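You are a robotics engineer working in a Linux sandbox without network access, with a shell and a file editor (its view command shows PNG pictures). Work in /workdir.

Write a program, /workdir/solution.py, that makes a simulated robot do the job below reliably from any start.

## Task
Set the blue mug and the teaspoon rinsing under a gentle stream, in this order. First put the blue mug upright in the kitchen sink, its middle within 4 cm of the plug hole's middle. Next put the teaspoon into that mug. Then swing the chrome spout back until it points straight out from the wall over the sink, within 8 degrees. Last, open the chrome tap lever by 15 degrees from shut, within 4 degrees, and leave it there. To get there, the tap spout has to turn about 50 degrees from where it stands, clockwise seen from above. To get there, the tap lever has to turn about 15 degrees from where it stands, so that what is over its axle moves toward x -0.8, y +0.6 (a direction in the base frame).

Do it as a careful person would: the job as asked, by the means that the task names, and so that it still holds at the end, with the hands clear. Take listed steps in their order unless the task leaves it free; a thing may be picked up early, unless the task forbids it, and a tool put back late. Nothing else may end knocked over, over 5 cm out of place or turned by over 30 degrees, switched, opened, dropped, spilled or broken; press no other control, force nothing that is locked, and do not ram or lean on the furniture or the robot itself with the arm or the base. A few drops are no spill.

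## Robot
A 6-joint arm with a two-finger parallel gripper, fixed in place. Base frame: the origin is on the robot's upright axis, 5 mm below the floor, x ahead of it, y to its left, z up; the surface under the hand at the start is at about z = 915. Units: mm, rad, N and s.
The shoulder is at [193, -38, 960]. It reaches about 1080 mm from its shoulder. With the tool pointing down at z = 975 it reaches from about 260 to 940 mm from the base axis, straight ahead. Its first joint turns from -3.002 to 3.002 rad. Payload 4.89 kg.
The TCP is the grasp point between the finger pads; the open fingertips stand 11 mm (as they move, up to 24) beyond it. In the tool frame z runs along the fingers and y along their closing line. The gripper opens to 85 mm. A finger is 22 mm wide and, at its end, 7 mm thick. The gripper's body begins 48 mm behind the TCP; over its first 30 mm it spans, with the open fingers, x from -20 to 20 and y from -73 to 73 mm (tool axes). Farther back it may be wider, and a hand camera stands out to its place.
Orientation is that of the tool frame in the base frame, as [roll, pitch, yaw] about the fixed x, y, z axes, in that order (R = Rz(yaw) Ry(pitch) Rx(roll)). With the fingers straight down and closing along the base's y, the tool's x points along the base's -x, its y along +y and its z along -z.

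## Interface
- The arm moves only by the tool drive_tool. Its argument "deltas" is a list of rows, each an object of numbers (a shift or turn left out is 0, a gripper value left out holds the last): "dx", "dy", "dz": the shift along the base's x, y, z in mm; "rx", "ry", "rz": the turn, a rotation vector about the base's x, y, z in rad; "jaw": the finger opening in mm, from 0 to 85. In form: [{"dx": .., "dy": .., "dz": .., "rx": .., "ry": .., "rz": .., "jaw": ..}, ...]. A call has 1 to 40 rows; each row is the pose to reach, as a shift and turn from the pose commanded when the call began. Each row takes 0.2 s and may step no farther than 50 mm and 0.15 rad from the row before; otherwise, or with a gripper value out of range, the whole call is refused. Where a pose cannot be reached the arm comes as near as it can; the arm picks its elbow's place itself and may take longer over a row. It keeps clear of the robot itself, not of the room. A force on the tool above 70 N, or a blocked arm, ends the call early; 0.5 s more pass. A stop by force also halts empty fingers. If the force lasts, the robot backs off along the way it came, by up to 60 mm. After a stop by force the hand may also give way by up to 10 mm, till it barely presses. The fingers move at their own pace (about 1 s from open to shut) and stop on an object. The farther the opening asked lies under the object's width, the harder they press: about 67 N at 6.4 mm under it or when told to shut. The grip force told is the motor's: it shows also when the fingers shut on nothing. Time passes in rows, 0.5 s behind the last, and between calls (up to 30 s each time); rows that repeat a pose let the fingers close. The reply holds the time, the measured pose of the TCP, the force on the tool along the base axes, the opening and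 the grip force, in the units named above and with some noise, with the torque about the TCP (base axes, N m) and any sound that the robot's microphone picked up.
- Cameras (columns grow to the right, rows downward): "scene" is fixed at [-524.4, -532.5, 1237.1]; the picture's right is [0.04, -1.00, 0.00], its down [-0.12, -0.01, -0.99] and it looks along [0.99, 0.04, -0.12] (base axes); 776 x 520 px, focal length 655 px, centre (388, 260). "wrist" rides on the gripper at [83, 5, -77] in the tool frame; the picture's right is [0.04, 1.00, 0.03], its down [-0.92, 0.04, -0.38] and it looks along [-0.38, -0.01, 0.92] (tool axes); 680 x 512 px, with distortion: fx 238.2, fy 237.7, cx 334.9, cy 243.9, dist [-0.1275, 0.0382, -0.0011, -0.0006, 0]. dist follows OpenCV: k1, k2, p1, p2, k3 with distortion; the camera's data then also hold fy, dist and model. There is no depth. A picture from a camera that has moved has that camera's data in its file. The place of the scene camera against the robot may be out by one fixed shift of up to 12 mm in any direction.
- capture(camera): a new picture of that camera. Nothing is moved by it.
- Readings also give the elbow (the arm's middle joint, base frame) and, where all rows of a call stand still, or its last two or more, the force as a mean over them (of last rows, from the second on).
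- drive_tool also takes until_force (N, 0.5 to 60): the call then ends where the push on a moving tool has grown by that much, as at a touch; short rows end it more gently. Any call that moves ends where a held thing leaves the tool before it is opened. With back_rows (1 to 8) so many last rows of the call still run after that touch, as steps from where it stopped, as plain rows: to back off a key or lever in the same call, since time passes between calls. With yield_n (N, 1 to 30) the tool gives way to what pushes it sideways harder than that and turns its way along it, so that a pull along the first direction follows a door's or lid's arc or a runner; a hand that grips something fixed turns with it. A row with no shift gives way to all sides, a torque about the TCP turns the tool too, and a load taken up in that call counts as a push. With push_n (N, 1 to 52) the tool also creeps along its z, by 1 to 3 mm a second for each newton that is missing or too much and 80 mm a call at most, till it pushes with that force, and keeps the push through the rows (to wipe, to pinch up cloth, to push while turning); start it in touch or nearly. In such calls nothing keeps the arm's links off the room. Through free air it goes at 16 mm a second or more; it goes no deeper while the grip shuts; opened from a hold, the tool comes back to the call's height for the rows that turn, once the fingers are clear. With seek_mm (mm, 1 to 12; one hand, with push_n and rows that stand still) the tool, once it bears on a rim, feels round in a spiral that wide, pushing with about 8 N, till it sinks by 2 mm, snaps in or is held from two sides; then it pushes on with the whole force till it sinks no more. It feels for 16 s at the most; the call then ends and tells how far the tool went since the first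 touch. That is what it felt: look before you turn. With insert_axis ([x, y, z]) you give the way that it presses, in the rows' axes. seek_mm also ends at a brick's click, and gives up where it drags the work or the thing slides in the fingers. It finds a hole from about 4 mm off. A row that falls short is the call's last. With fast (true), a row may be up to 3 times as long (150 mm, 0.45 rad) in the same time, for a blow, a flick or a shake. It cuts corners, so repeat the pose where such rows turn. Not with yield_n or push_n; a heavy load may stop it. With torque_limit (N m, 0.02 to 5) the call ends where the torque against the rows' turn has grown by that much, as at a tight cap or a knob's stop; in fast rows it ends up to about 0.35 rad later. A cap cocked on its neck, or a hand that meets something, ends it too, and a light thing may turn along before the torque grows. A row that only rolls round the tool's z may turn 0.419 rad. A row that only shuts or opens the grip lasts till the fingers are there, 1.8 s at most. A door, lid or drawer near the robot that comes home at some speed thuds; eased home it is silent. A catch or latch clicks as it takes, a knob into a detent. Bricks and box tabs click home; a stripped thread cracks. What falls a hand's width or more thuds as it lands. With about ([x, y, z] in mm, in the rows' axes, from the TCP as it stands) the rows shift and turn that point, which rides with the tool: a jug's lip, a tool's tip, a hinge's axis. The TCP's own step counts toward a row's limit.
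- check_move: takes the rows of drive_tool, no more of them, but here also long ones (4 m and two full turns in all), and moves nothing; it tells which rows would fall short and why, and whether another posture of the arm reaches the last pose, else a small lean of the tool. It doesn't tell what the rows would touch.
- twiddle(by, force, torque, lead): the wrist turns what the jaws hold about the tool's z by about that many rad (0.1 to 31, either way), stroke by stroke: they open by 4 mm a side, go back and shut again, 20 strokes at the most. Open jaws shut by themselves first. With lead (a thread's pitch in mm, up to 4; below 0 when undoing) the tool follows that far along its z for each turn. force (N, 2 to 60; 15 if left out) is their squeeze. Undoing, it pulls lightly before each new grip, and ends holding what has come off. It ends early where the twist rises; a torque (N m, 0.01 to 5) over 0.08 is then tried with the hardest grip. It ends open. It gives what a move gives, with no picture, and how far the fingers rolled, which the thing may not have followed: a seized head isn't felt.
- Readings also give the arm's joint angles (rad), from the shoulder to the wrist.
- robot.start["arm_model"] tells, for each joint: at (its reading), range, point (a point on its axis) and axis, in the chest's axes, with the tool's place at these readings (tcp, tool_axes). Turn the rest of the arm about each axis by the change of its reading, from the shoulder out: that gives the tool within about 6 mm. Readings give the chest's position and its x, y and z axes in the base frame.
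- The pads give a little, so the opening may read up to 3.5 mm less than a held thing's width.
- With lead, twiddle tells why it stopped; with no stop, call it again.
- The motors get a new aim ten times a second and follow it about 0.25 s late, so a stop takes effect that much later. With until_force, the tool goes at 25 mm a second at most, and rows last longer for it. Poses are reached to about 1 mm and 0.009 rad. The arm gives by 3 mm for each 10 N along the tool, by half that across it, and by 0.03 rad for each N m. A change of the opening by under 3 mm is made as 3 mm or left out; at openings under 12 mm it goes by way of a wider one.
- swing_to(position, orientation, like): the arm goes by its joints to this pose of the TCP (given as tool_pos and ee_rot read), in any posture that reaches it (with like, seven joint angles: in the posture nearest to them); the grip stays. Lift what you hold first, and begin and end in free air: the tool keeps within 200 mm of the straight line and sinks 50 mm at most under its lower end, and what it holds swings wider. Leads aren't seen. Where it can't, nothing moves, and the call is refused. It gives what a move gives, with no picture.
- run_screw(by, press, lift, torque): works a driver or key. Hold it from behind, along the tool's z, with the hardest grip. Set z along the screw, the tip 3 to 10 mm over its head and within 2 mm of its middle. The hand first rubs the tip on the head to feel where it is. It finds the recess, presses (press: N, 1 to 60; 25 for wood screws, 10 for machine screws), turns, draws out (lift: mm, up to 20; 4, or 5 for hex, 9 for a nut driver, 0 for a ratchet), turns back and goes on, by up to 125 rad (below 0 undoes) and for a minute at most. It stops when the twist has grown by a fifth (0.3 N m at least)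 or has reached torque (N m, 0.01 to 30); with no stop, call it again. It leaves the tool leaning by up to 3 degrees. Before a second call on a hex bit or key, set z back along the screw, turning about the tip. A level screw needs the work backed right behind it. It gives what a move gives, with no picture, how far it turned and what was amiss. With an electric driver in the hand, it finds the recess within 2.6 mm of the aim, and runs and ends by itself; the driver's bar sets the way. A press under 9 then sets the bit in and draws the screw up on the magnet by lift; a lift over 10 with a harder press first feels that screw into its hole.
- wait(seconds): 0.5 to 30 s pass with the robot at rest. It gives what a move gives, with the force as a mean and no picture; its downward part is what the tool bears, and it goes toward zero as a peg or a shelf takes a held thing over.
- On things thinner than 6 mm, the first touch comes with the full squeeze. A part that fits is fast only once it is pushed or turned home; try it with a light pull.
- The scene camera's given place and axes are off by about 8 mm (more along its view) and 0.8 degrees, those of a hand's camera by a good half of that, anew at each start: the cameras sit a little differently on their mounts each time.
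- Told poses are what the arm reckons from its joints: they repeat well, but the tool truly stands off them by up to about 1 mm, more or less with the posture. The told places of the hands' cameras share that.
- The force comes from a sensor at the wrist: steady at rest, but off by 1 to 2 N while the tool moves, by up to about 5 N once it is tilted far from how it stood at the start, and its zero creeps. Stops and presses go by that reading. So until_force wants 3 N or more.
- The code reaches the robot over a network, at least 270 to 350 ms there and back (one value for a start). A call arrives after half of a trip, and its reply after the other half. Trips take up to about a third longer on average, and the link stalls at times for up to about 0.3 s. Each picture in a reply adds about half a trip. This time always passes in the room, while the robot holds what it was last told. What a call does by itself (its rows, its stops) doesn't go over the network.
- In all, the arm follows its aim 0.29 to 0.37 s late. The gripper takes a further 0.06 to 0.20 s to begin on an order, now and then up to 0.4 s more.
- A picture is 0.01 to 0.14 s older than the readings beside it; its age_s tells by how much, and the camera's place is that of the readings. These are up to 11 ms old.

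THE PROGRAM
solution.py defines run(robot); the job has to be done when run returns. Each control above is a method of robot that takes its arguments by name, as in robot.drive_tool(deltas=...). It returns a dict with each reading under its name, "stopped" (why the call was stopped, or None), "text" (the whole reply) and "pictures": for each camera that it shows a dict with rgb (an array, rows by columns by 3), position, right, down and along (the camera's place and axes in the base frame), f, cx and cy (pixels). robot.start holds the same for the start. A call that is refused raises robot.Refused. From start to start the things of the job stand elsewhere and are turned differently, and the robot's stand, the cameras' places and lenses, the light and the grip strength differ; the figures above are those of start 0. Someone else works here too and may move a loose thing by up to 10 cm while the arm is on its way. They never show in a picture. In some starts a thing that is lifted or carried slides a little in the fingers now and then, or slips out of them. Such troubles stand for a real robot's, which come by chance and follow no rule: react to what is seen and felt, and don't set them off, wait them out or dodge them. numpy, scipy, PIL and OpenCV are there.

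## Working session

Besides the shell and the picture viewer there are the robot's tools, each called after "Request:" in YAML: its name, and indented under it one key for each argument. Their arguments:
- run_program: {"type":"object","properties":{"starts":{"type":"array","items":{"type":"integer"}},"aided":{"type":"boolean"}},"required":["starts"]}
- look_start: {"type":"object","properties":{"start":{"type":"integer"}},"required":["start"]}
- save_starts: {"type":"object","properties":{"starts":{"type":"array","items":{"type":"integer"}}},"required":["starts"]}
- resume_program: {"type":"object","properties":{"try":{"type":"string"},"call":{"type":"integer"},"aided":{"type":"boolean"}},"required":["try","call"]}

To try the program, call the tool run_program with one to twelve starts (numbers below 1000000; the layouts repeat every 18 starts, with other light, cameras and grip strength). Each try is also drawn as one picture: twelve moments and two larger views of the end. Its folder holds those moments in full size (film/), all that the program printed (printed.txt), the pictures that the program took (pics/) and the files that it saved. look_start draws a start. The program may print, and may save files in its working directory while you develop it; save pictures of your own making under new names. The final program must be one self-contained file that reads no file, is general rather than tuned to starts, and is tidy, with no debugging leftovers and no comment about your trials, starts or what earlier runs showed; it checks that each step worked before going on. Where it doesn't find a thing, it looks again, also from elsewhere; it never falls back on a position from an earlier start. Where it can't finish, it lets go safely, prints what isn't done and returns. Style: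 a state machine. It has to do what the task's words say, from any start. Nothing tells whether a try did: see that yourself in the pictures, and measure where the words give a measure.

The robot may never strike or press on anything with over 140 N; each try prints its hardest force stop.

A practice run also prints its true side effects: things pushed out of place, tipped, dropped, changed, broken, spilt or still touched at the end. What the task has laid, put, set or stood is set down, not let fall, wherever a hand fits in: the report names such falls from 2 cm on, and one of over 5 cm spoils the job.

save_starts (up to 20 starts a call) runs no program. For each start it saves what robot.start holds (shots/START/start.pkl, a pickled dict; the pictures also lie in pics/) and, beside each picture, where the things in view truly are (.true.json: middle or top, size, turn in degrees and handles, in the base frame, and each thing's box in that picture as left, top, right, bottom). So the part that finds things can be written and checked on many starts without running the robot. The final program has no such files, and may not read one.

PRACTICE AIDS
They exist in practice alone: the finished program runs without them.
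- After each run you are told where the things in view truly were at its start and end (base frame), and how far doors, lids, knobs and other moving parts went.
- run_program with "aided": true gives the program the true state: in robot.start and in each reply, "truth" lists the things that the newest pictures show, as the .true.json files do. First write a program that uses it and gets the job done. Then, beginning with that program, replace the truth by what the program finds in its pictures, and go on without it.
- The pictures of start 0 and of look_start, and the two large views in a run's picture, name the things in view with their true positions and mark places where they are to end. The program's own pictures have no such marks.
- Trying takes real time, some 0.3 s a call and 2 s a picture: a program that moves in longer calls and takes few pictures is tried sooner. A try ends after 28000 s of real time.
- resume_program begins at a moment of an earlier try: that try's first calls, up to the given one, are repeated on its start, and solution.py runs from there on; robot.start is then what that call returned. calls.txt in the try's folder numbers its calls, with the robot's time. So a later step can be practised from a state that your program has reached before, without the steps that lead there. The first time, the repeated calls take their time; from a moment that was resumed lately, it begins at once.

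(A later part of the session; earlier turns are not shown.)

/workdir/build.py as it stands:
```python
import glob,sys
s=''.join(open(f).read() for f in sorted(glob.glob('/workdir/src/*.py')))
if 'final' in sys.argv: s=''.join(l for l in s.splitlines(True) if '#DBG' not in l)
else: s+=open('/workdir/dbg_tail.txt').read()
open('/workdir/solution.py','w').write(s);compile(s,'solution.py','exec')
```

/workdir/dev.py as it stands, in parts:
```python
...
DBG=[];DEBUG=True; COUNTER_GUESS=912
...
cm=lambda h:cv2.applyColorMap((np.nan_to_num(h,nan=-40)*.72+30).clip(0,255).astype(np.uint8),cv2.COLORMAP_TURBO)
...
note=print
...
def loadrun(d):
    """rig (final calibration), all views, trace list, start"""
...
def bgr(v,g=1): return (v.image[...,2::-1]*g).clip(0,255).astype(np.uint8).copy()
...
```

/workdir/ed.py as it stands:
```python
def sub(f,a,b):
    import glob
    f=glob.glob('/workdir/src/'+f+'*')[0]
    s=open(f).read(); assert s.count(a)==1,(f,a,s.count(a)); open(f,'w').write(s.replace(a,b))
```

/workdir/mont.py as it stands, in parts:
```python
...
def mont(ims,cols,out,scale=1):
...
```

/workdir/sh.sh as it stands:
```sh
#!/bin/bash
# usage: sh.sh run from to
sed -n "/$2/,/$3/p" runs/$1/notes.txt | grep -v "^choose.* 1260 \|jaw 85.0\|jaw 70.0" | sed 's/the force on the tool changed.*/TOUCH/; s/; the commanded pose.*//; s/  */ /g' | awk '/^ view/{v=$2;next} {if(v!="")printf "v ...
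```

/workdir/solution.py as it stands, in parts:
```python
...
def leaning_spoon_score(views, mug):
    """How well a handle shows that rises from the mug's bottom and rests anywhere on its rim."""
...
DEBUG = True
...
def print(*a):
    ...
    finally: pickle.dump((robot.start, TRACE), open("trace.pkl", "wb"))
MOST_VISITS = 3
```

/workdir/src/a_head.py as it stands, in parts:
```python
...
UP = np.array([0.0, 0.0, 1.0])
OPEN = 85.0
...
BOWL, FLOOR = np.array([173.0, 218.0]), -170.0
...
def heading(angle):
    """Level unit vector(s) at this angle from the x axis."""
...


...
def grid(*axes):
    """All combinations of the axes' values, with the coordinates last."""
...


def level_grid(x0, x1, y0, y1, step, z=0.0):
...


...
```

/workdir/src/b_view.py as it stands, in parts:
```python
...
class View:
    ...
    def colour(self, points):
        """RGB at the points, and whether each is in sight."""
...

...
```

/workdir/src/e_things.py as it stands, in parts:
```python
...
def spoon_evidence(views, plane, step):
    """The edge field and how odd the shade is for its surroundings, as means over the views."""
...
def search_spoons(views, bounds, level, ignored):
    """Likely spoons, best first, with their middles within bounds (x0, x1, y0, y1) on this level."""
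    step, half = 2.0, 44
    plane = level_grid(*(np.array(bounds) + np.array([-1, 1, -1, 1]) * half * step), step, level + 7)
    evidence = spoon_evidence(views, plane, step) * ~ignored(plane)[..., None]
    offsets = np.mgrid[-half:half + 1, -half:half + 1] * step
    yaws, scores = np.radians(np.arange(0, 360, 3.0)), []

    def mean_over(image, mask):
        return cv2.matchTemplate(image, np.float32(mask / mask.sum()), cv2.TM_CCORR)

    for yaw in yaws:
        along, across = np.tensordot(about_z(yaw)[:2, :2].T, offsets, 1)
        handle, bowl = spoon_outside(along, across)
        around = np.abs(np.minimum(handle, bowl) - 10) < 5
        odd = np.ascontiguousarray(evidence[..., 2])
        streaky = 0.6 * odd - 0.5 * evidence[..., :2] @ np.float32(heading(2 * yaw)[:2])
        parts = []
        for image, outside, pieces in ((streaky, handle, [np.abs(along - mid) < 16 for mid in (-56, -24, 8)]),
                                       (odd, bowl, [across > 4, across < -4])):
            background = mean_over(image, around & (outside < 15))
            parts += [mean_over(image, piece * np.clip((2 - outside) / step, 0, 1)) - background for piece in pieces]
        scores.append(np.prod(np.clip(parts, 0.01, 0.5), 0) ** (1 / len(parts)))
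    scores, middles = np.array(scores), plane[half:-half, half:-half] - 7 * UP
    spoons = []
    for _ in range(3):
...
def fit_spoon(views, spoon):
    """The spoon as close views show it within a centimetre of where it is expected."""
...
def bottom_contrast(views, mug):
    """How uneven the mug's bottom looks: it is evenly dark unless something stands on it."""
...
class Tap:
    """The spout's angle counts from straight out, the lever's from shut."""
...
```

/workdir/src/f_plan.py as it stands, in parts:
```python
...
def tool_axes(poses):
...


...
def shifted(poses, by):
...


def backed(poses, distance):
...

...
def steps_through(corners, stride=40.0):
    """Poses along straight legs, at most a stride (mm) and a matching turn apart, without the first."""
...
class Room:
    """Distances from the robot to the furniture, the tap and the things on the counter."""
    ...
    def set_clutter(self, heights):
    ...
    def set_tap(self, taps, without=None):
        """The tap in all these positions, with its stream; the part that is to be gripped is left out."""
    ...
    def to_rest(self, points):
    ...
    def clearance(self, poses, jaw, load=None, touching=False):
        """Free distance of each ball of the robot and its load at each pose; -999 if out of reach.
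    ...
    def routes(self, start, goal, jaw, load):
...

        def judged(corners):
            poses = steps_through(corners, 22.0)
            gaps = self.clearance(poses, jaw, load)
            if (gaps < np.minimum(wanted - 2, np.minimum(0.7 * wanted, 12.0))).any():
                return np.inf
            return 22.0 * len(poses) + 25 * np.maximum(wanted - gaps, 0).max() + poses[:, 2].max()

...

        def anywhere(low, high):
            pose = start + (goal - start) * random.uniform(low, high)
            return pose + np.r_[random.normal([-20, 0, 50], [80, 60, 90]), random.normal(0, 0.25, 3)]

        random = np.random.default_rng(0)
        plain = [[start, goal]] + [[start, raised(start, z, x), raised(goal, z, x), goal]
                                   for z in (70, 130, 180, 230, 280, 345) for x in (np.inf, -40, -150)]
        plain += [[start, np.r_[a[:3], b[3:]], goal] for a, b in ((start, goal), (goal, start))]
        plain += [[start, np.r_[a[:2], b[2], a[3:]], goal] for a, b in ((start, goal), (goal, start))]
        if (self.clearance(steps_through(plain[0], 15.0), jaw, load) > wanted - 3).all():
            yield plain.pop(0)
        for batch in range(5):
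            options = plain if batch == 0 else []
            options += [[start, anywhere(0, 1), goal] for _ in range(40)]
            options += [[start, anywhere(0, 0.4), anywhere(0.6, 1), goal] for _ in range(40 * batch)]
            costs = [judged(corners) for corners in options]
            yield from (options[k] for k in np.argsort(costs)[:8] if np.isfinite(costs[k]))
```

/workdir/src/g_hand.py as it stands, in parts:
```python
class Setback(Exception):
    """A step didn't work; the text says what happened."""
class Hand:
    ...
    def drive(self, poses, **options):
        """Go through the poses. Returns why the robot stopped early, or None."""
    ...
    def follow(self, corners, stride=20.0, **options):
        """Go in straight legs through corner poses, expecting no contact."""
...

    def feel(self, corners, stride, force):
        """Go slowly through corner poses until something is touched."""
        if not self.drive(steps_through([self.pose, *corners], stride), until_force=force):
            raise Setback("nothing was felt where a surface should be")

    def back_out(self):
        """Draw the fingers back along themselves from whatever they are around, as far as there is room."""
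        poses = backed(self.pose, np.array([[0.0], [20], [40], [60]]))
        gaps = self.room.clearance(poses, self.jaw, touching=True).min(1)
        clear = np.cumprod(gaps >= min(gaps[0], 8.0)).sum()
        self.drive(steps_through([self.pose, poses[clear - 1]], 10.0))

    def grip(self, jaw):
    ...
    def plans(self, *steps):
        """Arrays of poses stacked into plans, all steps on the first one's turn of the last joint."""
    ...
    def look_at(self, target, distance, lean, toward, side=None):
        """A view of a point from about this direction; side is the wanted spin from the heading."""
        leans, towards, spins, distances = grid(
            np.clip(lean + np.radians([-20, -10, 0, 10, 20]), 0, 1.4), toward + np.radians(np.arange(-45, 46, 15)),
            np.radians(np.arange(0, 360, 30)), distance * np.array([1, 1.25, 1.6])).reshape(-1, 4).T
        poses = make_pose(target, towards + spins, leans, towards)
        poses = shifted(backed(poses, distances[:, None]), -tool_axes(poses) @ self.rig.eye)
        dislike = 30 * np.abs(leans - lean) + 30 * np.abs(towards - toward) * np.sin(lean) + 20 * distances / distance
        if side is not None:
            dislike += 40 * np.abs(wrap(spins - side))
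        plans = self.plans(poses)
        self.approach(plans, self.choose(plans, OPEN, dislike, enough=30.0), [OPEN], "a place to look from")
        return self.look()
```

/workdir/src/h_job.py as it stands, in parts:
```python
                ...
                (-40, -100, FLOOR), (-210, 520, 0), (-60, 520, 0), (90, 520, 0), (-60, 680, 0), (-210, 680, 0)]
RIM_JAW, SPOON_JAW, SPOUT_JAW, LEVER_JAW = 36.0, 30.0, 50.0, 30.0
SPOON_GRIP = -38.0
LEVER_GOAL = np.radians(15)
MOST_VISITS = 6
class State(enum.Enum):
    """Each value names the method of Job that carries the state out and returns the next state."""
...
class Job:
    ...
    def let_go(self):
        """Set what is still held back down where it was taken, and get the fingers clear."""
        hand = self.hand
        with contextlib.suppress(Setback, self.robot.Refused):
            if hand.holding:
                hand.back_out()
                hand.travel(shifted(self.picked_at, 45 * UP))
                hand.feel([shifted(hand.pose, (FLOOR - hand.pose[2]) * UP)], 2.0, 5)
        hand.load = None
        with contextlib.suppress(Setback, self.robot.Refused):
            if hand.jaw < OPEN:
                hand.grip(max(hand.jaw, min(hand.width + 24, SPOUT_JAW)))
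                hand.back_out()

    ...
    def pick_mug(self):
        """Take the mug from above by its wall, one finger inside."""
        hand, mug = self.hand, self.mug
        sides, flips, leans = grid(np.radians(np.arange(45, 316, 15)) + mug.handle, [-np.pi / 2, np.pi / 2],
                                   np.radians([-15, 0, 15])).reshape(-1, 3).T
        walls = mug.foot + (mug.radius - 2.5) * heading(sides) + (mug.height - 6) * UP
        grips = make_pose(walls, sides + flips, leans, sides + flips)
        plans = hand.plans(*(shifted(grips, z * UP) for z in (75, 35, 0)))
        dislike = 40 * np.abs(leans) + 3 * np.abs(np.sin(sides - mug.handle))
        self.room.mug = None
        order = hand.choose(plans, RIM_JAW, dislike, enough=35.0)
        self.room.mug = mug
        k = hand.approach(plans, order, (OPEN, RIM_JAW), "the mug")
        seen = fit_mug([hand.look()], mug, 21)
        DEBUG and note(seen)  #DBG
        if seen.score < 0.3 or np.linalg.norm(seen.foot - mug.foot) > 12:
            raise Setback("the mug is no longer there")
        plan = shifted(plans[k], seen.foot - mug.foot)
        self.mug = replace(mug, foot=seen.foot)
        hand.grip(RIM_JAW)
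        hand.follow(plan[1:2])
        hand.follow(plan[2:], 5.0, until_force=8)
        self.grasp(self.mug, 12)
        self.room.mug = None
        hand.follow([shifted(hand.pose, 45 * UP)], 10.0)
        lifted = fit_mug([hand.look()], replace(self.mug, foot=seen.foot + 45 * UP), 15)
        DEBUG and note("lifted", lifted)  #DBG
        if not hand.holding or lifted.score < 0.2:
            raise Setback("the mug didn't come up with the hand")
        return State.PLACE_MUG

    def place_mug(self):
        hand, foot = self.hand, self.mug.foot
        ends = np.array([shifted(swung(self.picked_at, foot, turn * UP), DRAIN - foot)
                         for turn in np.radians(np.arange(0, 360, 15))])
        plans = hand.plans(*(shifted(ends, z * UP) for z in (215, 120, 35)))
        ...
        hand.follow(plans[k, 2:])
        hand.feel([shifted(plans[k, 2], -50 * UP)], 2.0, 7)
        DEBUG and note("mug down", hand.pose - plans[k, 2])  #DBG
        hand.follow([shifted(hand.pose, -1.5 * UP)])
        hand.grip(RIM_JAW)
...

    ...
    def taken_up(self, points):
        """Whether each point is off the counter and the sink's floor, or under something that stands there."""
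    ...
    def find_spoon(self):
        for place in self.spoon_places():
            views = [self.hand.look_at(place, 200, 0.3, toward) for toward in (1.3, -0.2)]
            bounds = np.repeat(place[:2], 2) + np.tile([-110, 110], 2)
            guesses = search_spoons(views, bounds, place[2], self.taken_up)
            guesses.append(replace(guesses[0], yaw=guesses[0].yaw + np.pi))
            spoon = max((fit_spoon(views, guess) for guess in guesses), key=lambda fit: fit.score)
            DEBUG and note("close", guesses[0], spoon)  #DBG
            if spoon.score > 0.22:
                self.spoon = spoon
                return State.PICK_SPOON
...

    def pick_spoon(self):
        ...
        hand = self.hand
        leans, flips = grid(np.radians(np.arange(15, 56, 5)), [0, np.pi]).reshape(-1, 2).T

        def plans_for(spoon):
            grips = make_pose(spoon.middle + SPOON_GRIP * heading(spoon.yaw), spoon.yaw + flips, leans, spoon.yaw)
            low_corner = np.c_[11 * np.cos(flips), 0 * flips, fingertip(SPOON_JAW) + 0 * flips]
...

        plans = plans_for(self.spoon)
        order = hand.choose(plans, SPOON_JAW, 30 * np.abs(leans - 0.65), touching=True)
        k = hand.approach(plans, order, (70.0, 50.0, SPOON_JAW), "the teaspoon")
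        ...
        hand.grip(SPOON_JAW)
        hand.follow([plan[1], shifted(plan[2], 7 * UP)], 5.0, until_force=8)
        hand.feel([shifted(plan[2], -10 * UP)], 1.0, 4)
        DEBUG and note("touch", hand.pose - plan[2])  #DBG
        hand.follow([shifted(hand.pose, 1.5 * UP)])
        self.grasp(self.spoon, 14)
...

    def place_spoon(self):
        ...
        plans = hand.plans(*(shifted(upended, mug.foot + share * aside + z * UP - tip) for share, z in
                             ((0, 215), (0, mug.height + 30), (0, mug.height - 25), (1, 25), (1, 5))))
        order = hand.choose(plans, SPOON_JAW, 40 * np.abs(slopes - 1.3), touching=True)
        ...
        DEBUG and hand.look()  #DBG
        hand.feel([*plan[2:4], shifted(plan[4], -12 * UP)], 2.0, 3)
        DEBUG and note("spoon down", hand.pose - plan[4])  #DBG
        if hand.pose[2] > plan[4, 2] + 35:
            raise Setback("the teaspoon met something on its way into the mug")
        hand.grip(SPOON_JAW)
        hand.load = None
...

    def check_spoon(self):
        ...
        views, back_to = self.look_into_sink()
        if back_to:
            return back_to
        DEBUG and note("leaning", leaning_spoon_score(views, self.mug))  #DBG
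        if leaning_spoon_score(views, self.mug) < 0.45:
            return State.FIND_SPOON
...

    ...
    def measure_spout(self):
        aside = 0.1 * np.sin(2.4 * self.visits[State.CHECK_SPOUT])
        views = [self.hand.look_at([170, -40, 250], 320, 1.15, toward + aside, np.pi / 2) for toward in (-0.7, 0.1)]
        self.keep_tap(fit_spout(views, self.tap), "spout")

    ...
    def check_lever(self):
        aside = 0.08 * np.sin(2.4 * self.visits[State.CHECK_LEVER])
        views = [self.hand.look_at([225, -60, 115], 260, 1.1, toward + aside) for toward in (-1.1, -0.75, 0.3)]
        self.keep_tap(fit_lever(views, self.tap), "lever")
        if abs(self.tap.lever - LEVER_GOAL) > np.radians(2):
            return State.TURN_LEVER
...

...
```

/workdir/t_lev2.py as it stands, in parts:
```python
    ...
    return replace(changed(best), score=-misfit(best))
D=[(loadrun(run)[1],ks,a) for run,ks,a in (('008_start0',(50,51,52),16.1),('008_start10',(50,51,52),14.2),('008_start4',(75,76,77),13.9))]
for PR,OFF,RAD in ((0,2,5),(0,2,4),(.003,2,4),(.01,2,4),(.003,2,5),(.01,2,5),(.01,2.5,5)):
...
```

View /workdir/v/a.png

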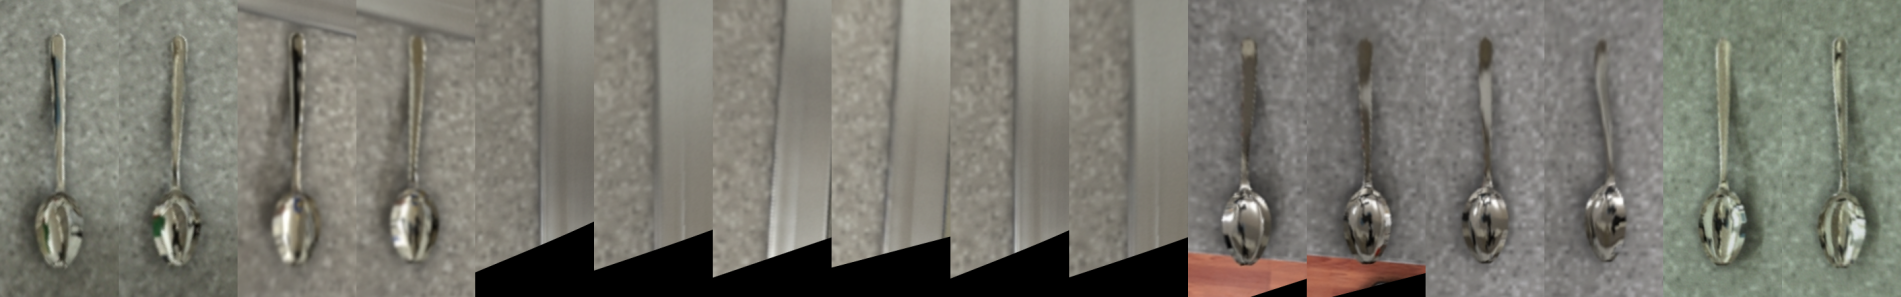

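```bash
cd /workdir && grep -n "^def \|^class " src/e_things.py | tr '\n' ' ' | cut -c1-1500; cat > t_a.py <<'E'
from dev import *
rig,views,T,st=loadrun('008_start4')
job=Job.__new__(Job);job.footprints=[t for t in T if t[0]=='map'][-1][2]
p=np.array([92,383.,0]);ims=[]
for ks in ([52],[53],[52,54],[52,53]):
    V=[views[k] for k in ks]
    for ign in (job.taken_up,lambda p:p[...,0]>1e9):
        g=search_spoons(V,np.repeat(p[:2],2)+np.tile([-110,110],2),0,ign)
        print(ks,[(x.middle[:2].round().tolist(),round(float(x.yaw),2),round(x.score,2),round(float(fit_spoon(V,x).score),2)) for x in g])
    plane=level_grid(-20,220,290,480,2,7)
    e=spoon_evidence(V,plane,2)[...,2]
    im=V[0].colour(plane)[0][...,::-1].astype(np.uint8);im[job.taken_up(plane),2]=200
    ims+=[im,(e*255).clip(0,255).astype(np.uint8)]
mont(ims,8,'v/a.png',2.4)
E
python3 t_a.py
```

```text
4:class Mug: 19:def blueness(view, points): 26:def mug_score(views, feet, radius, height, margin): 51:def fit_mug(views, mug, reach, free_size=False): 73:def search_mug(views, feet): 82:class Spoon: 96:def handle_half_width(along): 100:def spoon_outside(along, across): 107:def spoon_evidence(views, plane, step): 133:def search_spoons(views, bounds, level, ignored): 165:def border_score(view, points, outward, weak): 173:def spoon_top(along): 178:def spoon_score(views, spoon): 191:def fit_spoon(views, spoon): 204:def sideways(view, lines): 210:def rod_score(views, lines, radius): 222:def bottom_contrast(views, mug): 238:class Tap: 261:def tube_score(views, line, radius): 273:def fit_spout(views, tap): 286:def fit_lever(views, tap): 
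[52] [([102.0, 379.0], 0.16, 0.22, 0.28), ([42.0, 369.0], 3.4, 0.14, 0.23), ([-18.0, 273.0], 0.1, 0.09, 0.29)]
[52] [([96.0, 381.0], 0.26, 0.4, 0.3), ([178.0, 433.0], 3.93, 0.38, 0.24), ([64.0, 467.0], 2.09, 0.33, 0.28)]
[53] [([130.0, 373.0], 3.04, 0.17, 0.31), ([38.0, 369.0], 3.4, 0.14, 0.18), ([198.0, 367.0], 6.23, 0.09, 0.33)]
[53] [([200.0, 449.0], 3.67, 0.36, 0.31), ([128.0, 405.0], 0.52, 0.27, 0.2), ([76.0, 455.0], 2.15, 0.24, 0.15)]
[52, 54] [([98.0, 381.0], 0.16, 0.23, 0.39), ([34.0, 367.0], 3.4, 0.14, 0.19), ([200.0, 391.0], 3.25, 0.08, 0.11)]
[52, 54] [([96.0, 383.0], 0.26, 0.42, 0.39), ([178.0, 433.0], 3.93, 0.37, 0.15), ([92.0, 491.0], 4.56, 0.27, 0.2)]
[52, 53] [([96.0, 379.0], 0.16, 0.18, 0.22), ([36.0, 367.0], 3.4, 0.13, 0.14), ([164.0, 369.0], 6.07, 0.07, 0.13)]
[52, 53] [([62.0, 491.0], 5.03, 0.27, 0.31), ([96.0, 383.0], 0.26, 0.27, 0.23), ([176.0, 429.0], 3.93, 0.25, 0.17)]
```

View /workdir/v/a.png

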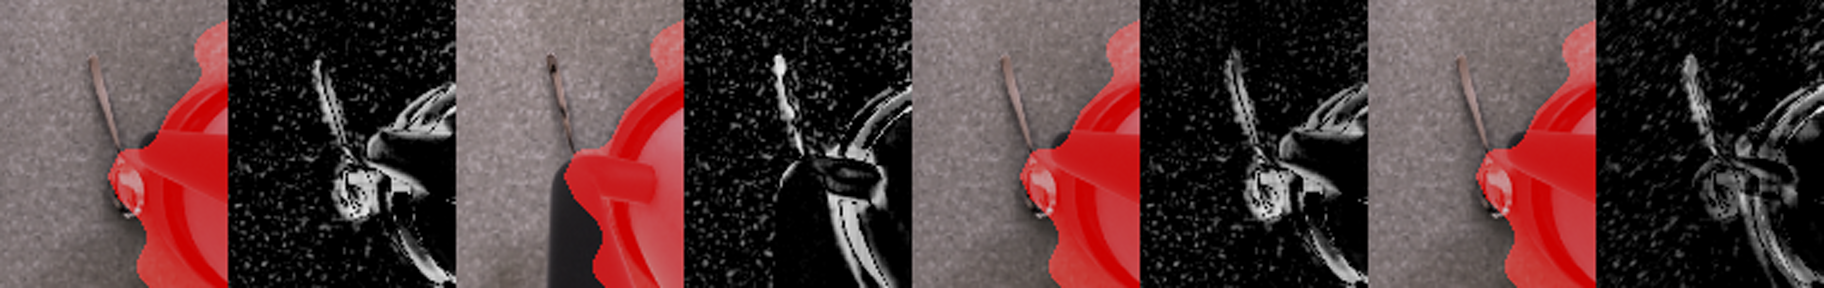

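```bash
cd /workdir && cat > t_a.py <<'E'
from dev import *
rig,views,T,st=loadrun('008_start10')
room=Room(rig);room.set_clutter([t for t in T if t[0]=='map'][-1][1]);room.set_tap([Tap(lever=.26)])
a=np.array([160.96,-82.23,158.15,0.36,-1.06,0.44]);b=np.array([238.1,96.84,233.23,-1.02,-0.42,-0.13])
c=a.copy();c[0]=-150;d=b.copy();d[0]=-150
P=steps_through([a,c,d,b],50);g=room.clearance(P,85);print(g.min(1).round(),g.argmin(1))
E
python3 t_a.py
```

```text
[ 13.  16.  26.  61.  83.  84.  97. 111. 125. 138. 150. 156. 160. 163. 166. 169. 173. 172. 154. 136. 119. 106. 104.  69.  49.  53.  76.  65.  35.] [ 6  4  0  0 25 25 25 29 29 29 29  2  2  2  2  2  2 32 32 32 32 32 32 10 10 12 15 10 26]
```

```bash
cd /workdir && python3 - <<'E'
from ed import sub
sub('e','''    evidence = spoon_evidence(views, plane, step) * ~ignored(plane)[..., None]
''','''    evidence, free = spoon_evidence(views, plane, step), np.float32(~taken_up(plane))
    odd = evidence[..., 2] * (0.5 + 0.5 * free)
''')
sub('e','def search_spoons(views, bounds, level, ignored):\n    """Likely spoons, best first, with their middles within bounds (x0, x1, y0, y1) on this level."""',
 'def search_spoons(views, bounds, level, taken_up):\n    """Likely spoons, best first, with their middles within bounds (x0, x1, y0, y1) on this level.\n\n    The bowl may reach under another thing, but the handle has to lie where the level isn\'t taken up."""')
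sub('e','''        odd = np.ascontiguousarray(evidence[..., 2])
        streaky = 0.6 * odd - 0.5 * evidence[..., :2] @ np.float32(heading(2 * yaw)[:2])
''','''        streaky = free * (evidence @ np.float32([*-0.5 * heading(2 * yaw)[:2], 0.6]))
''')
sub('f','''        def judged(corners):''','''        def judged(corners, least):''')
sub('f','0.7 * wanted, 12.0','0.7 * wanted, least')
sub('f','''        def anywhere(low, high):
            pose = start + (goal - start) * random.uniform(low, high)
            return pose + np.r_[random.normal([-20, 0, 50], [80, 60, 90]), random.normal(0, 0.25, 3)]
''','''        def detour(*spans):
            back = random.uniform(0, 250) * random.integers(2)
            return [start, *(start + (goal - start) * random.uniform(*span)
                             + random.normal([-back, 0, 50, 0, 0, 0], [70, 60, 90, 0.25, 0.25, 0.25])
                             for span in spans), goal]
''')
sub('f','''            options += [[start, anywhere(0, 1), goal] for _ in range(40)]
            options += [[start, anywhere(0, 0.4), anywhere(0.6, 1), goal] for _ in range(40 * batch)]
            costs = [judged(corners) for corners in options]
''','''            options += [detour((0, 1)) for _ in range(40)] + [detour((0, 0.4), (0.6, 1)) for _ in range(40 * batch)]
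            costs = [judged(corners, 15.0 - 2 * batch) for corners in options]
''')
s=open('src/g_hand.py').read()
i=s.index('    def feel(');j=s.index('    def back_out')
s=s[:i]+'''    def feel(self, corners, stride, force, within):
        """Go through corner poses, the last leg in short strides, until something is touched near the end."""
        poses = np.r_[steps_through([self.pose, *corners[:-1]], 5.0), steps_through(corners[-2:], stride)]
        stopped = self.drive(poses, until_force=force) or "nothing was felt where a surface should be"
        if "as was asked" not in stopped:
            raise Setback(stopped)
        if np.linalg.norm(self.pose[:3] - corners[-1][:3]) > within:
            raise Setback("something was in the way")

'''+s[j:]
open('src/g_hand.py','w').write(s)
sub('g','''        poses = shifted(backed(poses, distances[:, None]), -tool_axes(poses) @ self.rig.eye)
        dislike = 30 * np.abs(leans - lean) + 30 * np.abs(towards - toward) * np.sin(lean) + 20 * distances / distance
''','''        sight = np.min([self.room.to_rest(backed(poses, back)[:, :3]) for back in (90, 130, 170)], 0)
        poses = shifted(backed(poses, distances[:, None]), -tool_axes(poses) @ self.rig.eye)
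        dislike = 30 * np.abs(leans - lean) + 30 * np.abs(towards - toward) * np.sin(lean) + 20 * distances / distance
        dislike += np.maximum(25 - sight, 0)
''')
sub('h','''hand.feel([shifted(hand.pose, (FLOOR - hand.pose[2]) * UP)], 2.0, 5)''','''hand.feel([hand.pose, shifted(hand.pose, (FLOOR - hand.pose[2]) * UP)], 2.0, 5, np.inf)''')
sub('h','''(OPEN, RIM_JAW), "the mug")
        seen''','''(OPEN, RIM_JAW), "the mug")
        hand.grip(RIM_JAW)
        hand.follow(plans[k, 1:2])
        seen''')
sub('h','''        hand.grip(RIM_JAW)
        hand.follow(plan[1:2])
        hand.follow(plan[2:], 5.0, until_force=8)
''','''        hand.follow(plan[1:], 5.0, until_force=8)
''')
sub('h','(75, 35, 0)','(75, 38, 0)')
sub('h','''hand.feel([shifted(plans[k, 2], -50 * UP)], 2.0, 7)''','''hand.feel([shifted(plans[k, 2], -down * UP) for down in (20, 50)], 2.0, 7, 48)''')
sub('h','''for toward in (1.3, -0.2)]''','''for toward in (2.0, 0.6)]''')
sub('h','''            guesses.append(replace(guesses[0], yaw=guesses[0].yaw + np.pi))
            spoon = max((fit_spoon(views, guess) for guess in guesses), key=lambda fit: fit.score)
            DEBUG and note("close", guesses[0], spoon)  #DBG
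            if spoon.score > 0.22:
''','''            guess, spoon = max(((guess, fit_spoon(views, guess)) for guess in guesses),
                               key=lambda pair: pair[0].score + pair[1].score)
            DEBUG and note("close", guess, spoon)  #DBG
            if guess.score > 0.18 and guess.score + spoon.score > 0.43:
''')
sub('h','''        leans, flips = grid(np.radians(np.arange(15, 56, 5)), [0, np.pi]).reshape(-1, 2).T
''','''        leans, flips, backs = grid(np.radians(np.arange(10, 56, 5)), [0, np.pi], [38, 52]).reshape(-1, 3).T
''')
sub('h','spoon.middle + SPOON_GRIP * heading(spoon.yaw)','spoon.middle - np.outer(backs, heading(spoon.yaw))')
sub('h','SPOON_GRIP = -38.0\n','')
sub('h','30 * np.abs(leans - 0.65), touching','20 * np.abs(leans - 0.65) + 0.3 * backs, touching')
sub('h','''        hand.follow([plan[1], shifted(plan[2], 7 * UP)], 5.0, until_force=8)
        hand.feel([shifted(plan[2], -10 * UP)], 1.0, 4)
''','''        hand.feel([plan[1], shifted(plan[2], 7 * UP), shifted(plan[2], -10 * UP)], 1.0, 4, 17)
''')
sub('h','''shifted(hand.pose, 1.5 * UP)''','''shifted(hand.pose, 1.0 * UP)''')
sub('h','''        hand.feel([*plan[2:4], shifted(plan[4], -12 * UP)], 2.0, 3)
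''','''        hand.feel([*plan[2:4], shifted(plan[4], -12 * UP)], 2.0, 3, 47)
''')
sub('h','''        if hand.pose[2] > plan[4, 2] + 35:
            raise Setback("the teaspoon met something on its way into the mug")
''','')
sub('h','(1, 25), (1, 5)','(1, 20), (1, 5)')
sub('h','''note("leaning", leaning_spoon_score(views, self.mug))''','''note("bottom", bottom_contrast(views, self.mug))''')
sub('h','leaning_spoon_score(views, self.mug) < 0.45','bottom_contrast(views, self.mug) < 0.6')
sub('h','''        if back_to:
            return back_to
''','''        if back_to:
            return back_to
        views.append(self.hand.look_at(self.mug.foot + 70 * UP, 240, 0.1, 0.0))
''')
sub('h','''        views = [self.hand.look_at([170, -40, 250], 320, 1.15, toward + aside, np.pi / 2) for toward in (-0.7, 0.1)]''',
'''        views = [self.hand.look_at([170, -40, 250], 330, 1.15, toward + aside, np.pi / 2) for toward in (-0.6, 0.0, 0.6)]''')
sub('h','36.0, 30.0, 50.0, 30.0','36.0, 30.0, 60.0, 30.0')
sub('h','for toward in (-1.1, -0.75, 0.3)]','for toward in towards]')
sub('h','''        aside = 0.08 * np.sin(2.4 * self.visits[State.CHECK_LEVER])
''','''        aside = 0.08 * np.sin(2.4 * self.visits[State.CHECK_LEVER])
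        towards = (0.3, -0.75, -1.1)
''')
sub('h','''        towards = (0.3, -0.75, -1.1)
''','')
sub('h','for toward in towards]','for toward in (0.3, -0.75, -1.1)]')
sub('h','LEVER_GOAL) > np.radians(2)','LEVER_GOAL) > np.radians(2.3)')
E
sed -i 's/^MOST_VISITS = 3/MOST_VISITS = 4/' dbg_tail.txt
python3 build.py; cat > t_a.py <<'E'
from dev import *
rig,views,T,st=loadrun('008_start12')
H=[t for t in T if t[0]=='map'][0][1]
mont([bgr(views[18]),bgr(views[19]),cv2.resize(cm(H)[::-1,::-1],None,fx=4.8,fy=4.8,interpolation=0)],3,'v/a.png',.8)
E
python3 t_a.py;  ./sh.sh 008_start12 "STATE FIND_MUG" "STATE CHECK_MUG"
```

```text
STATE FIND_MUG
Mug(foot=[-57.41 475.11 0. ] radius=38.08 height=93.36 handle=0.21 score=0.73)
STATE PICK_MUG
choose 99 114 60.635 60.635 [-92.21 467.71 87.36 0. 0. 1.78]
v18 Mug(foot=[-57.19 474.88 0. ] radius=38.08 height=93.36 handle=0.28 score=0.62)
 mv t 78.5 3 [-92.41 467.15 162.37 0. 0. 1.78] jaw 36.0 35.6 0.0 [0.2, -0.1, 0.3] 
 mv t 82.6 8 [-91.82 467.58 87.47 -0. -0.01 1.78] jaw 36.0 35.6 0.1 [0.4, -0.4, 1.1] 
 mv t 85.0 3 [-91.93 467.87 87.87 -0. -0.01 1.78] jaw 0.0 6.3 74.5 [-1.3, 1.6, 1.6] 
 mv t 87.0 5 [-92.01 467.17 132.67 -0. -0. 1.78] jaw 0.0 6.3 74.4 [-0.7, 0.0, -3.0] 
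v19 lifted Mug(foot=[-56.56 474.51 45. ] radius=38.08 height=93.36 handle=0.14 score=0.85)
STATE PLACE_MUG
choose 23 24 116.163 84.388 [ -4.74 -7.01 -47.13 -0. -0.01 1.78]
 mv t 93.6 24 [ -4.42 -6.82 131.87 -0. -0.01 1.79] jaw 0.0 6.3 74.8 [-0.6, -0.5, -2.6] 
 mv t 96.4 9 [ -4.42 -6.92 -47.03 -0. -0.01 1.79] jaw 0.0 6.3 74.4 [-0.1, -0.7, -2.0] 
 mv t 101.8 26 [ -5. -7.24 -82.53 0. -0.02 1.79] jaw 0.0 6.3 74.3 [-0.2, 0.0, -1.9] stopped in row 23: TOUCH
mug down [ -0.26 -0.23 -35.4 0. -0.01 0. ]
 mv t 103.0 1 [ -4.8 -7.33 -82.43 0. -0.02 1.79] jaw 0.0 6.3 73.9 [-0.2, 0.3, 2.7] 
 mv t 105.4 3 [ -5.11 -7.14 -82.33 0. -0.02 1.79] jaw 36.0 36.0 0.1 [0.1, 0.2, 0.2] 
STATE CHECK_MUG
```

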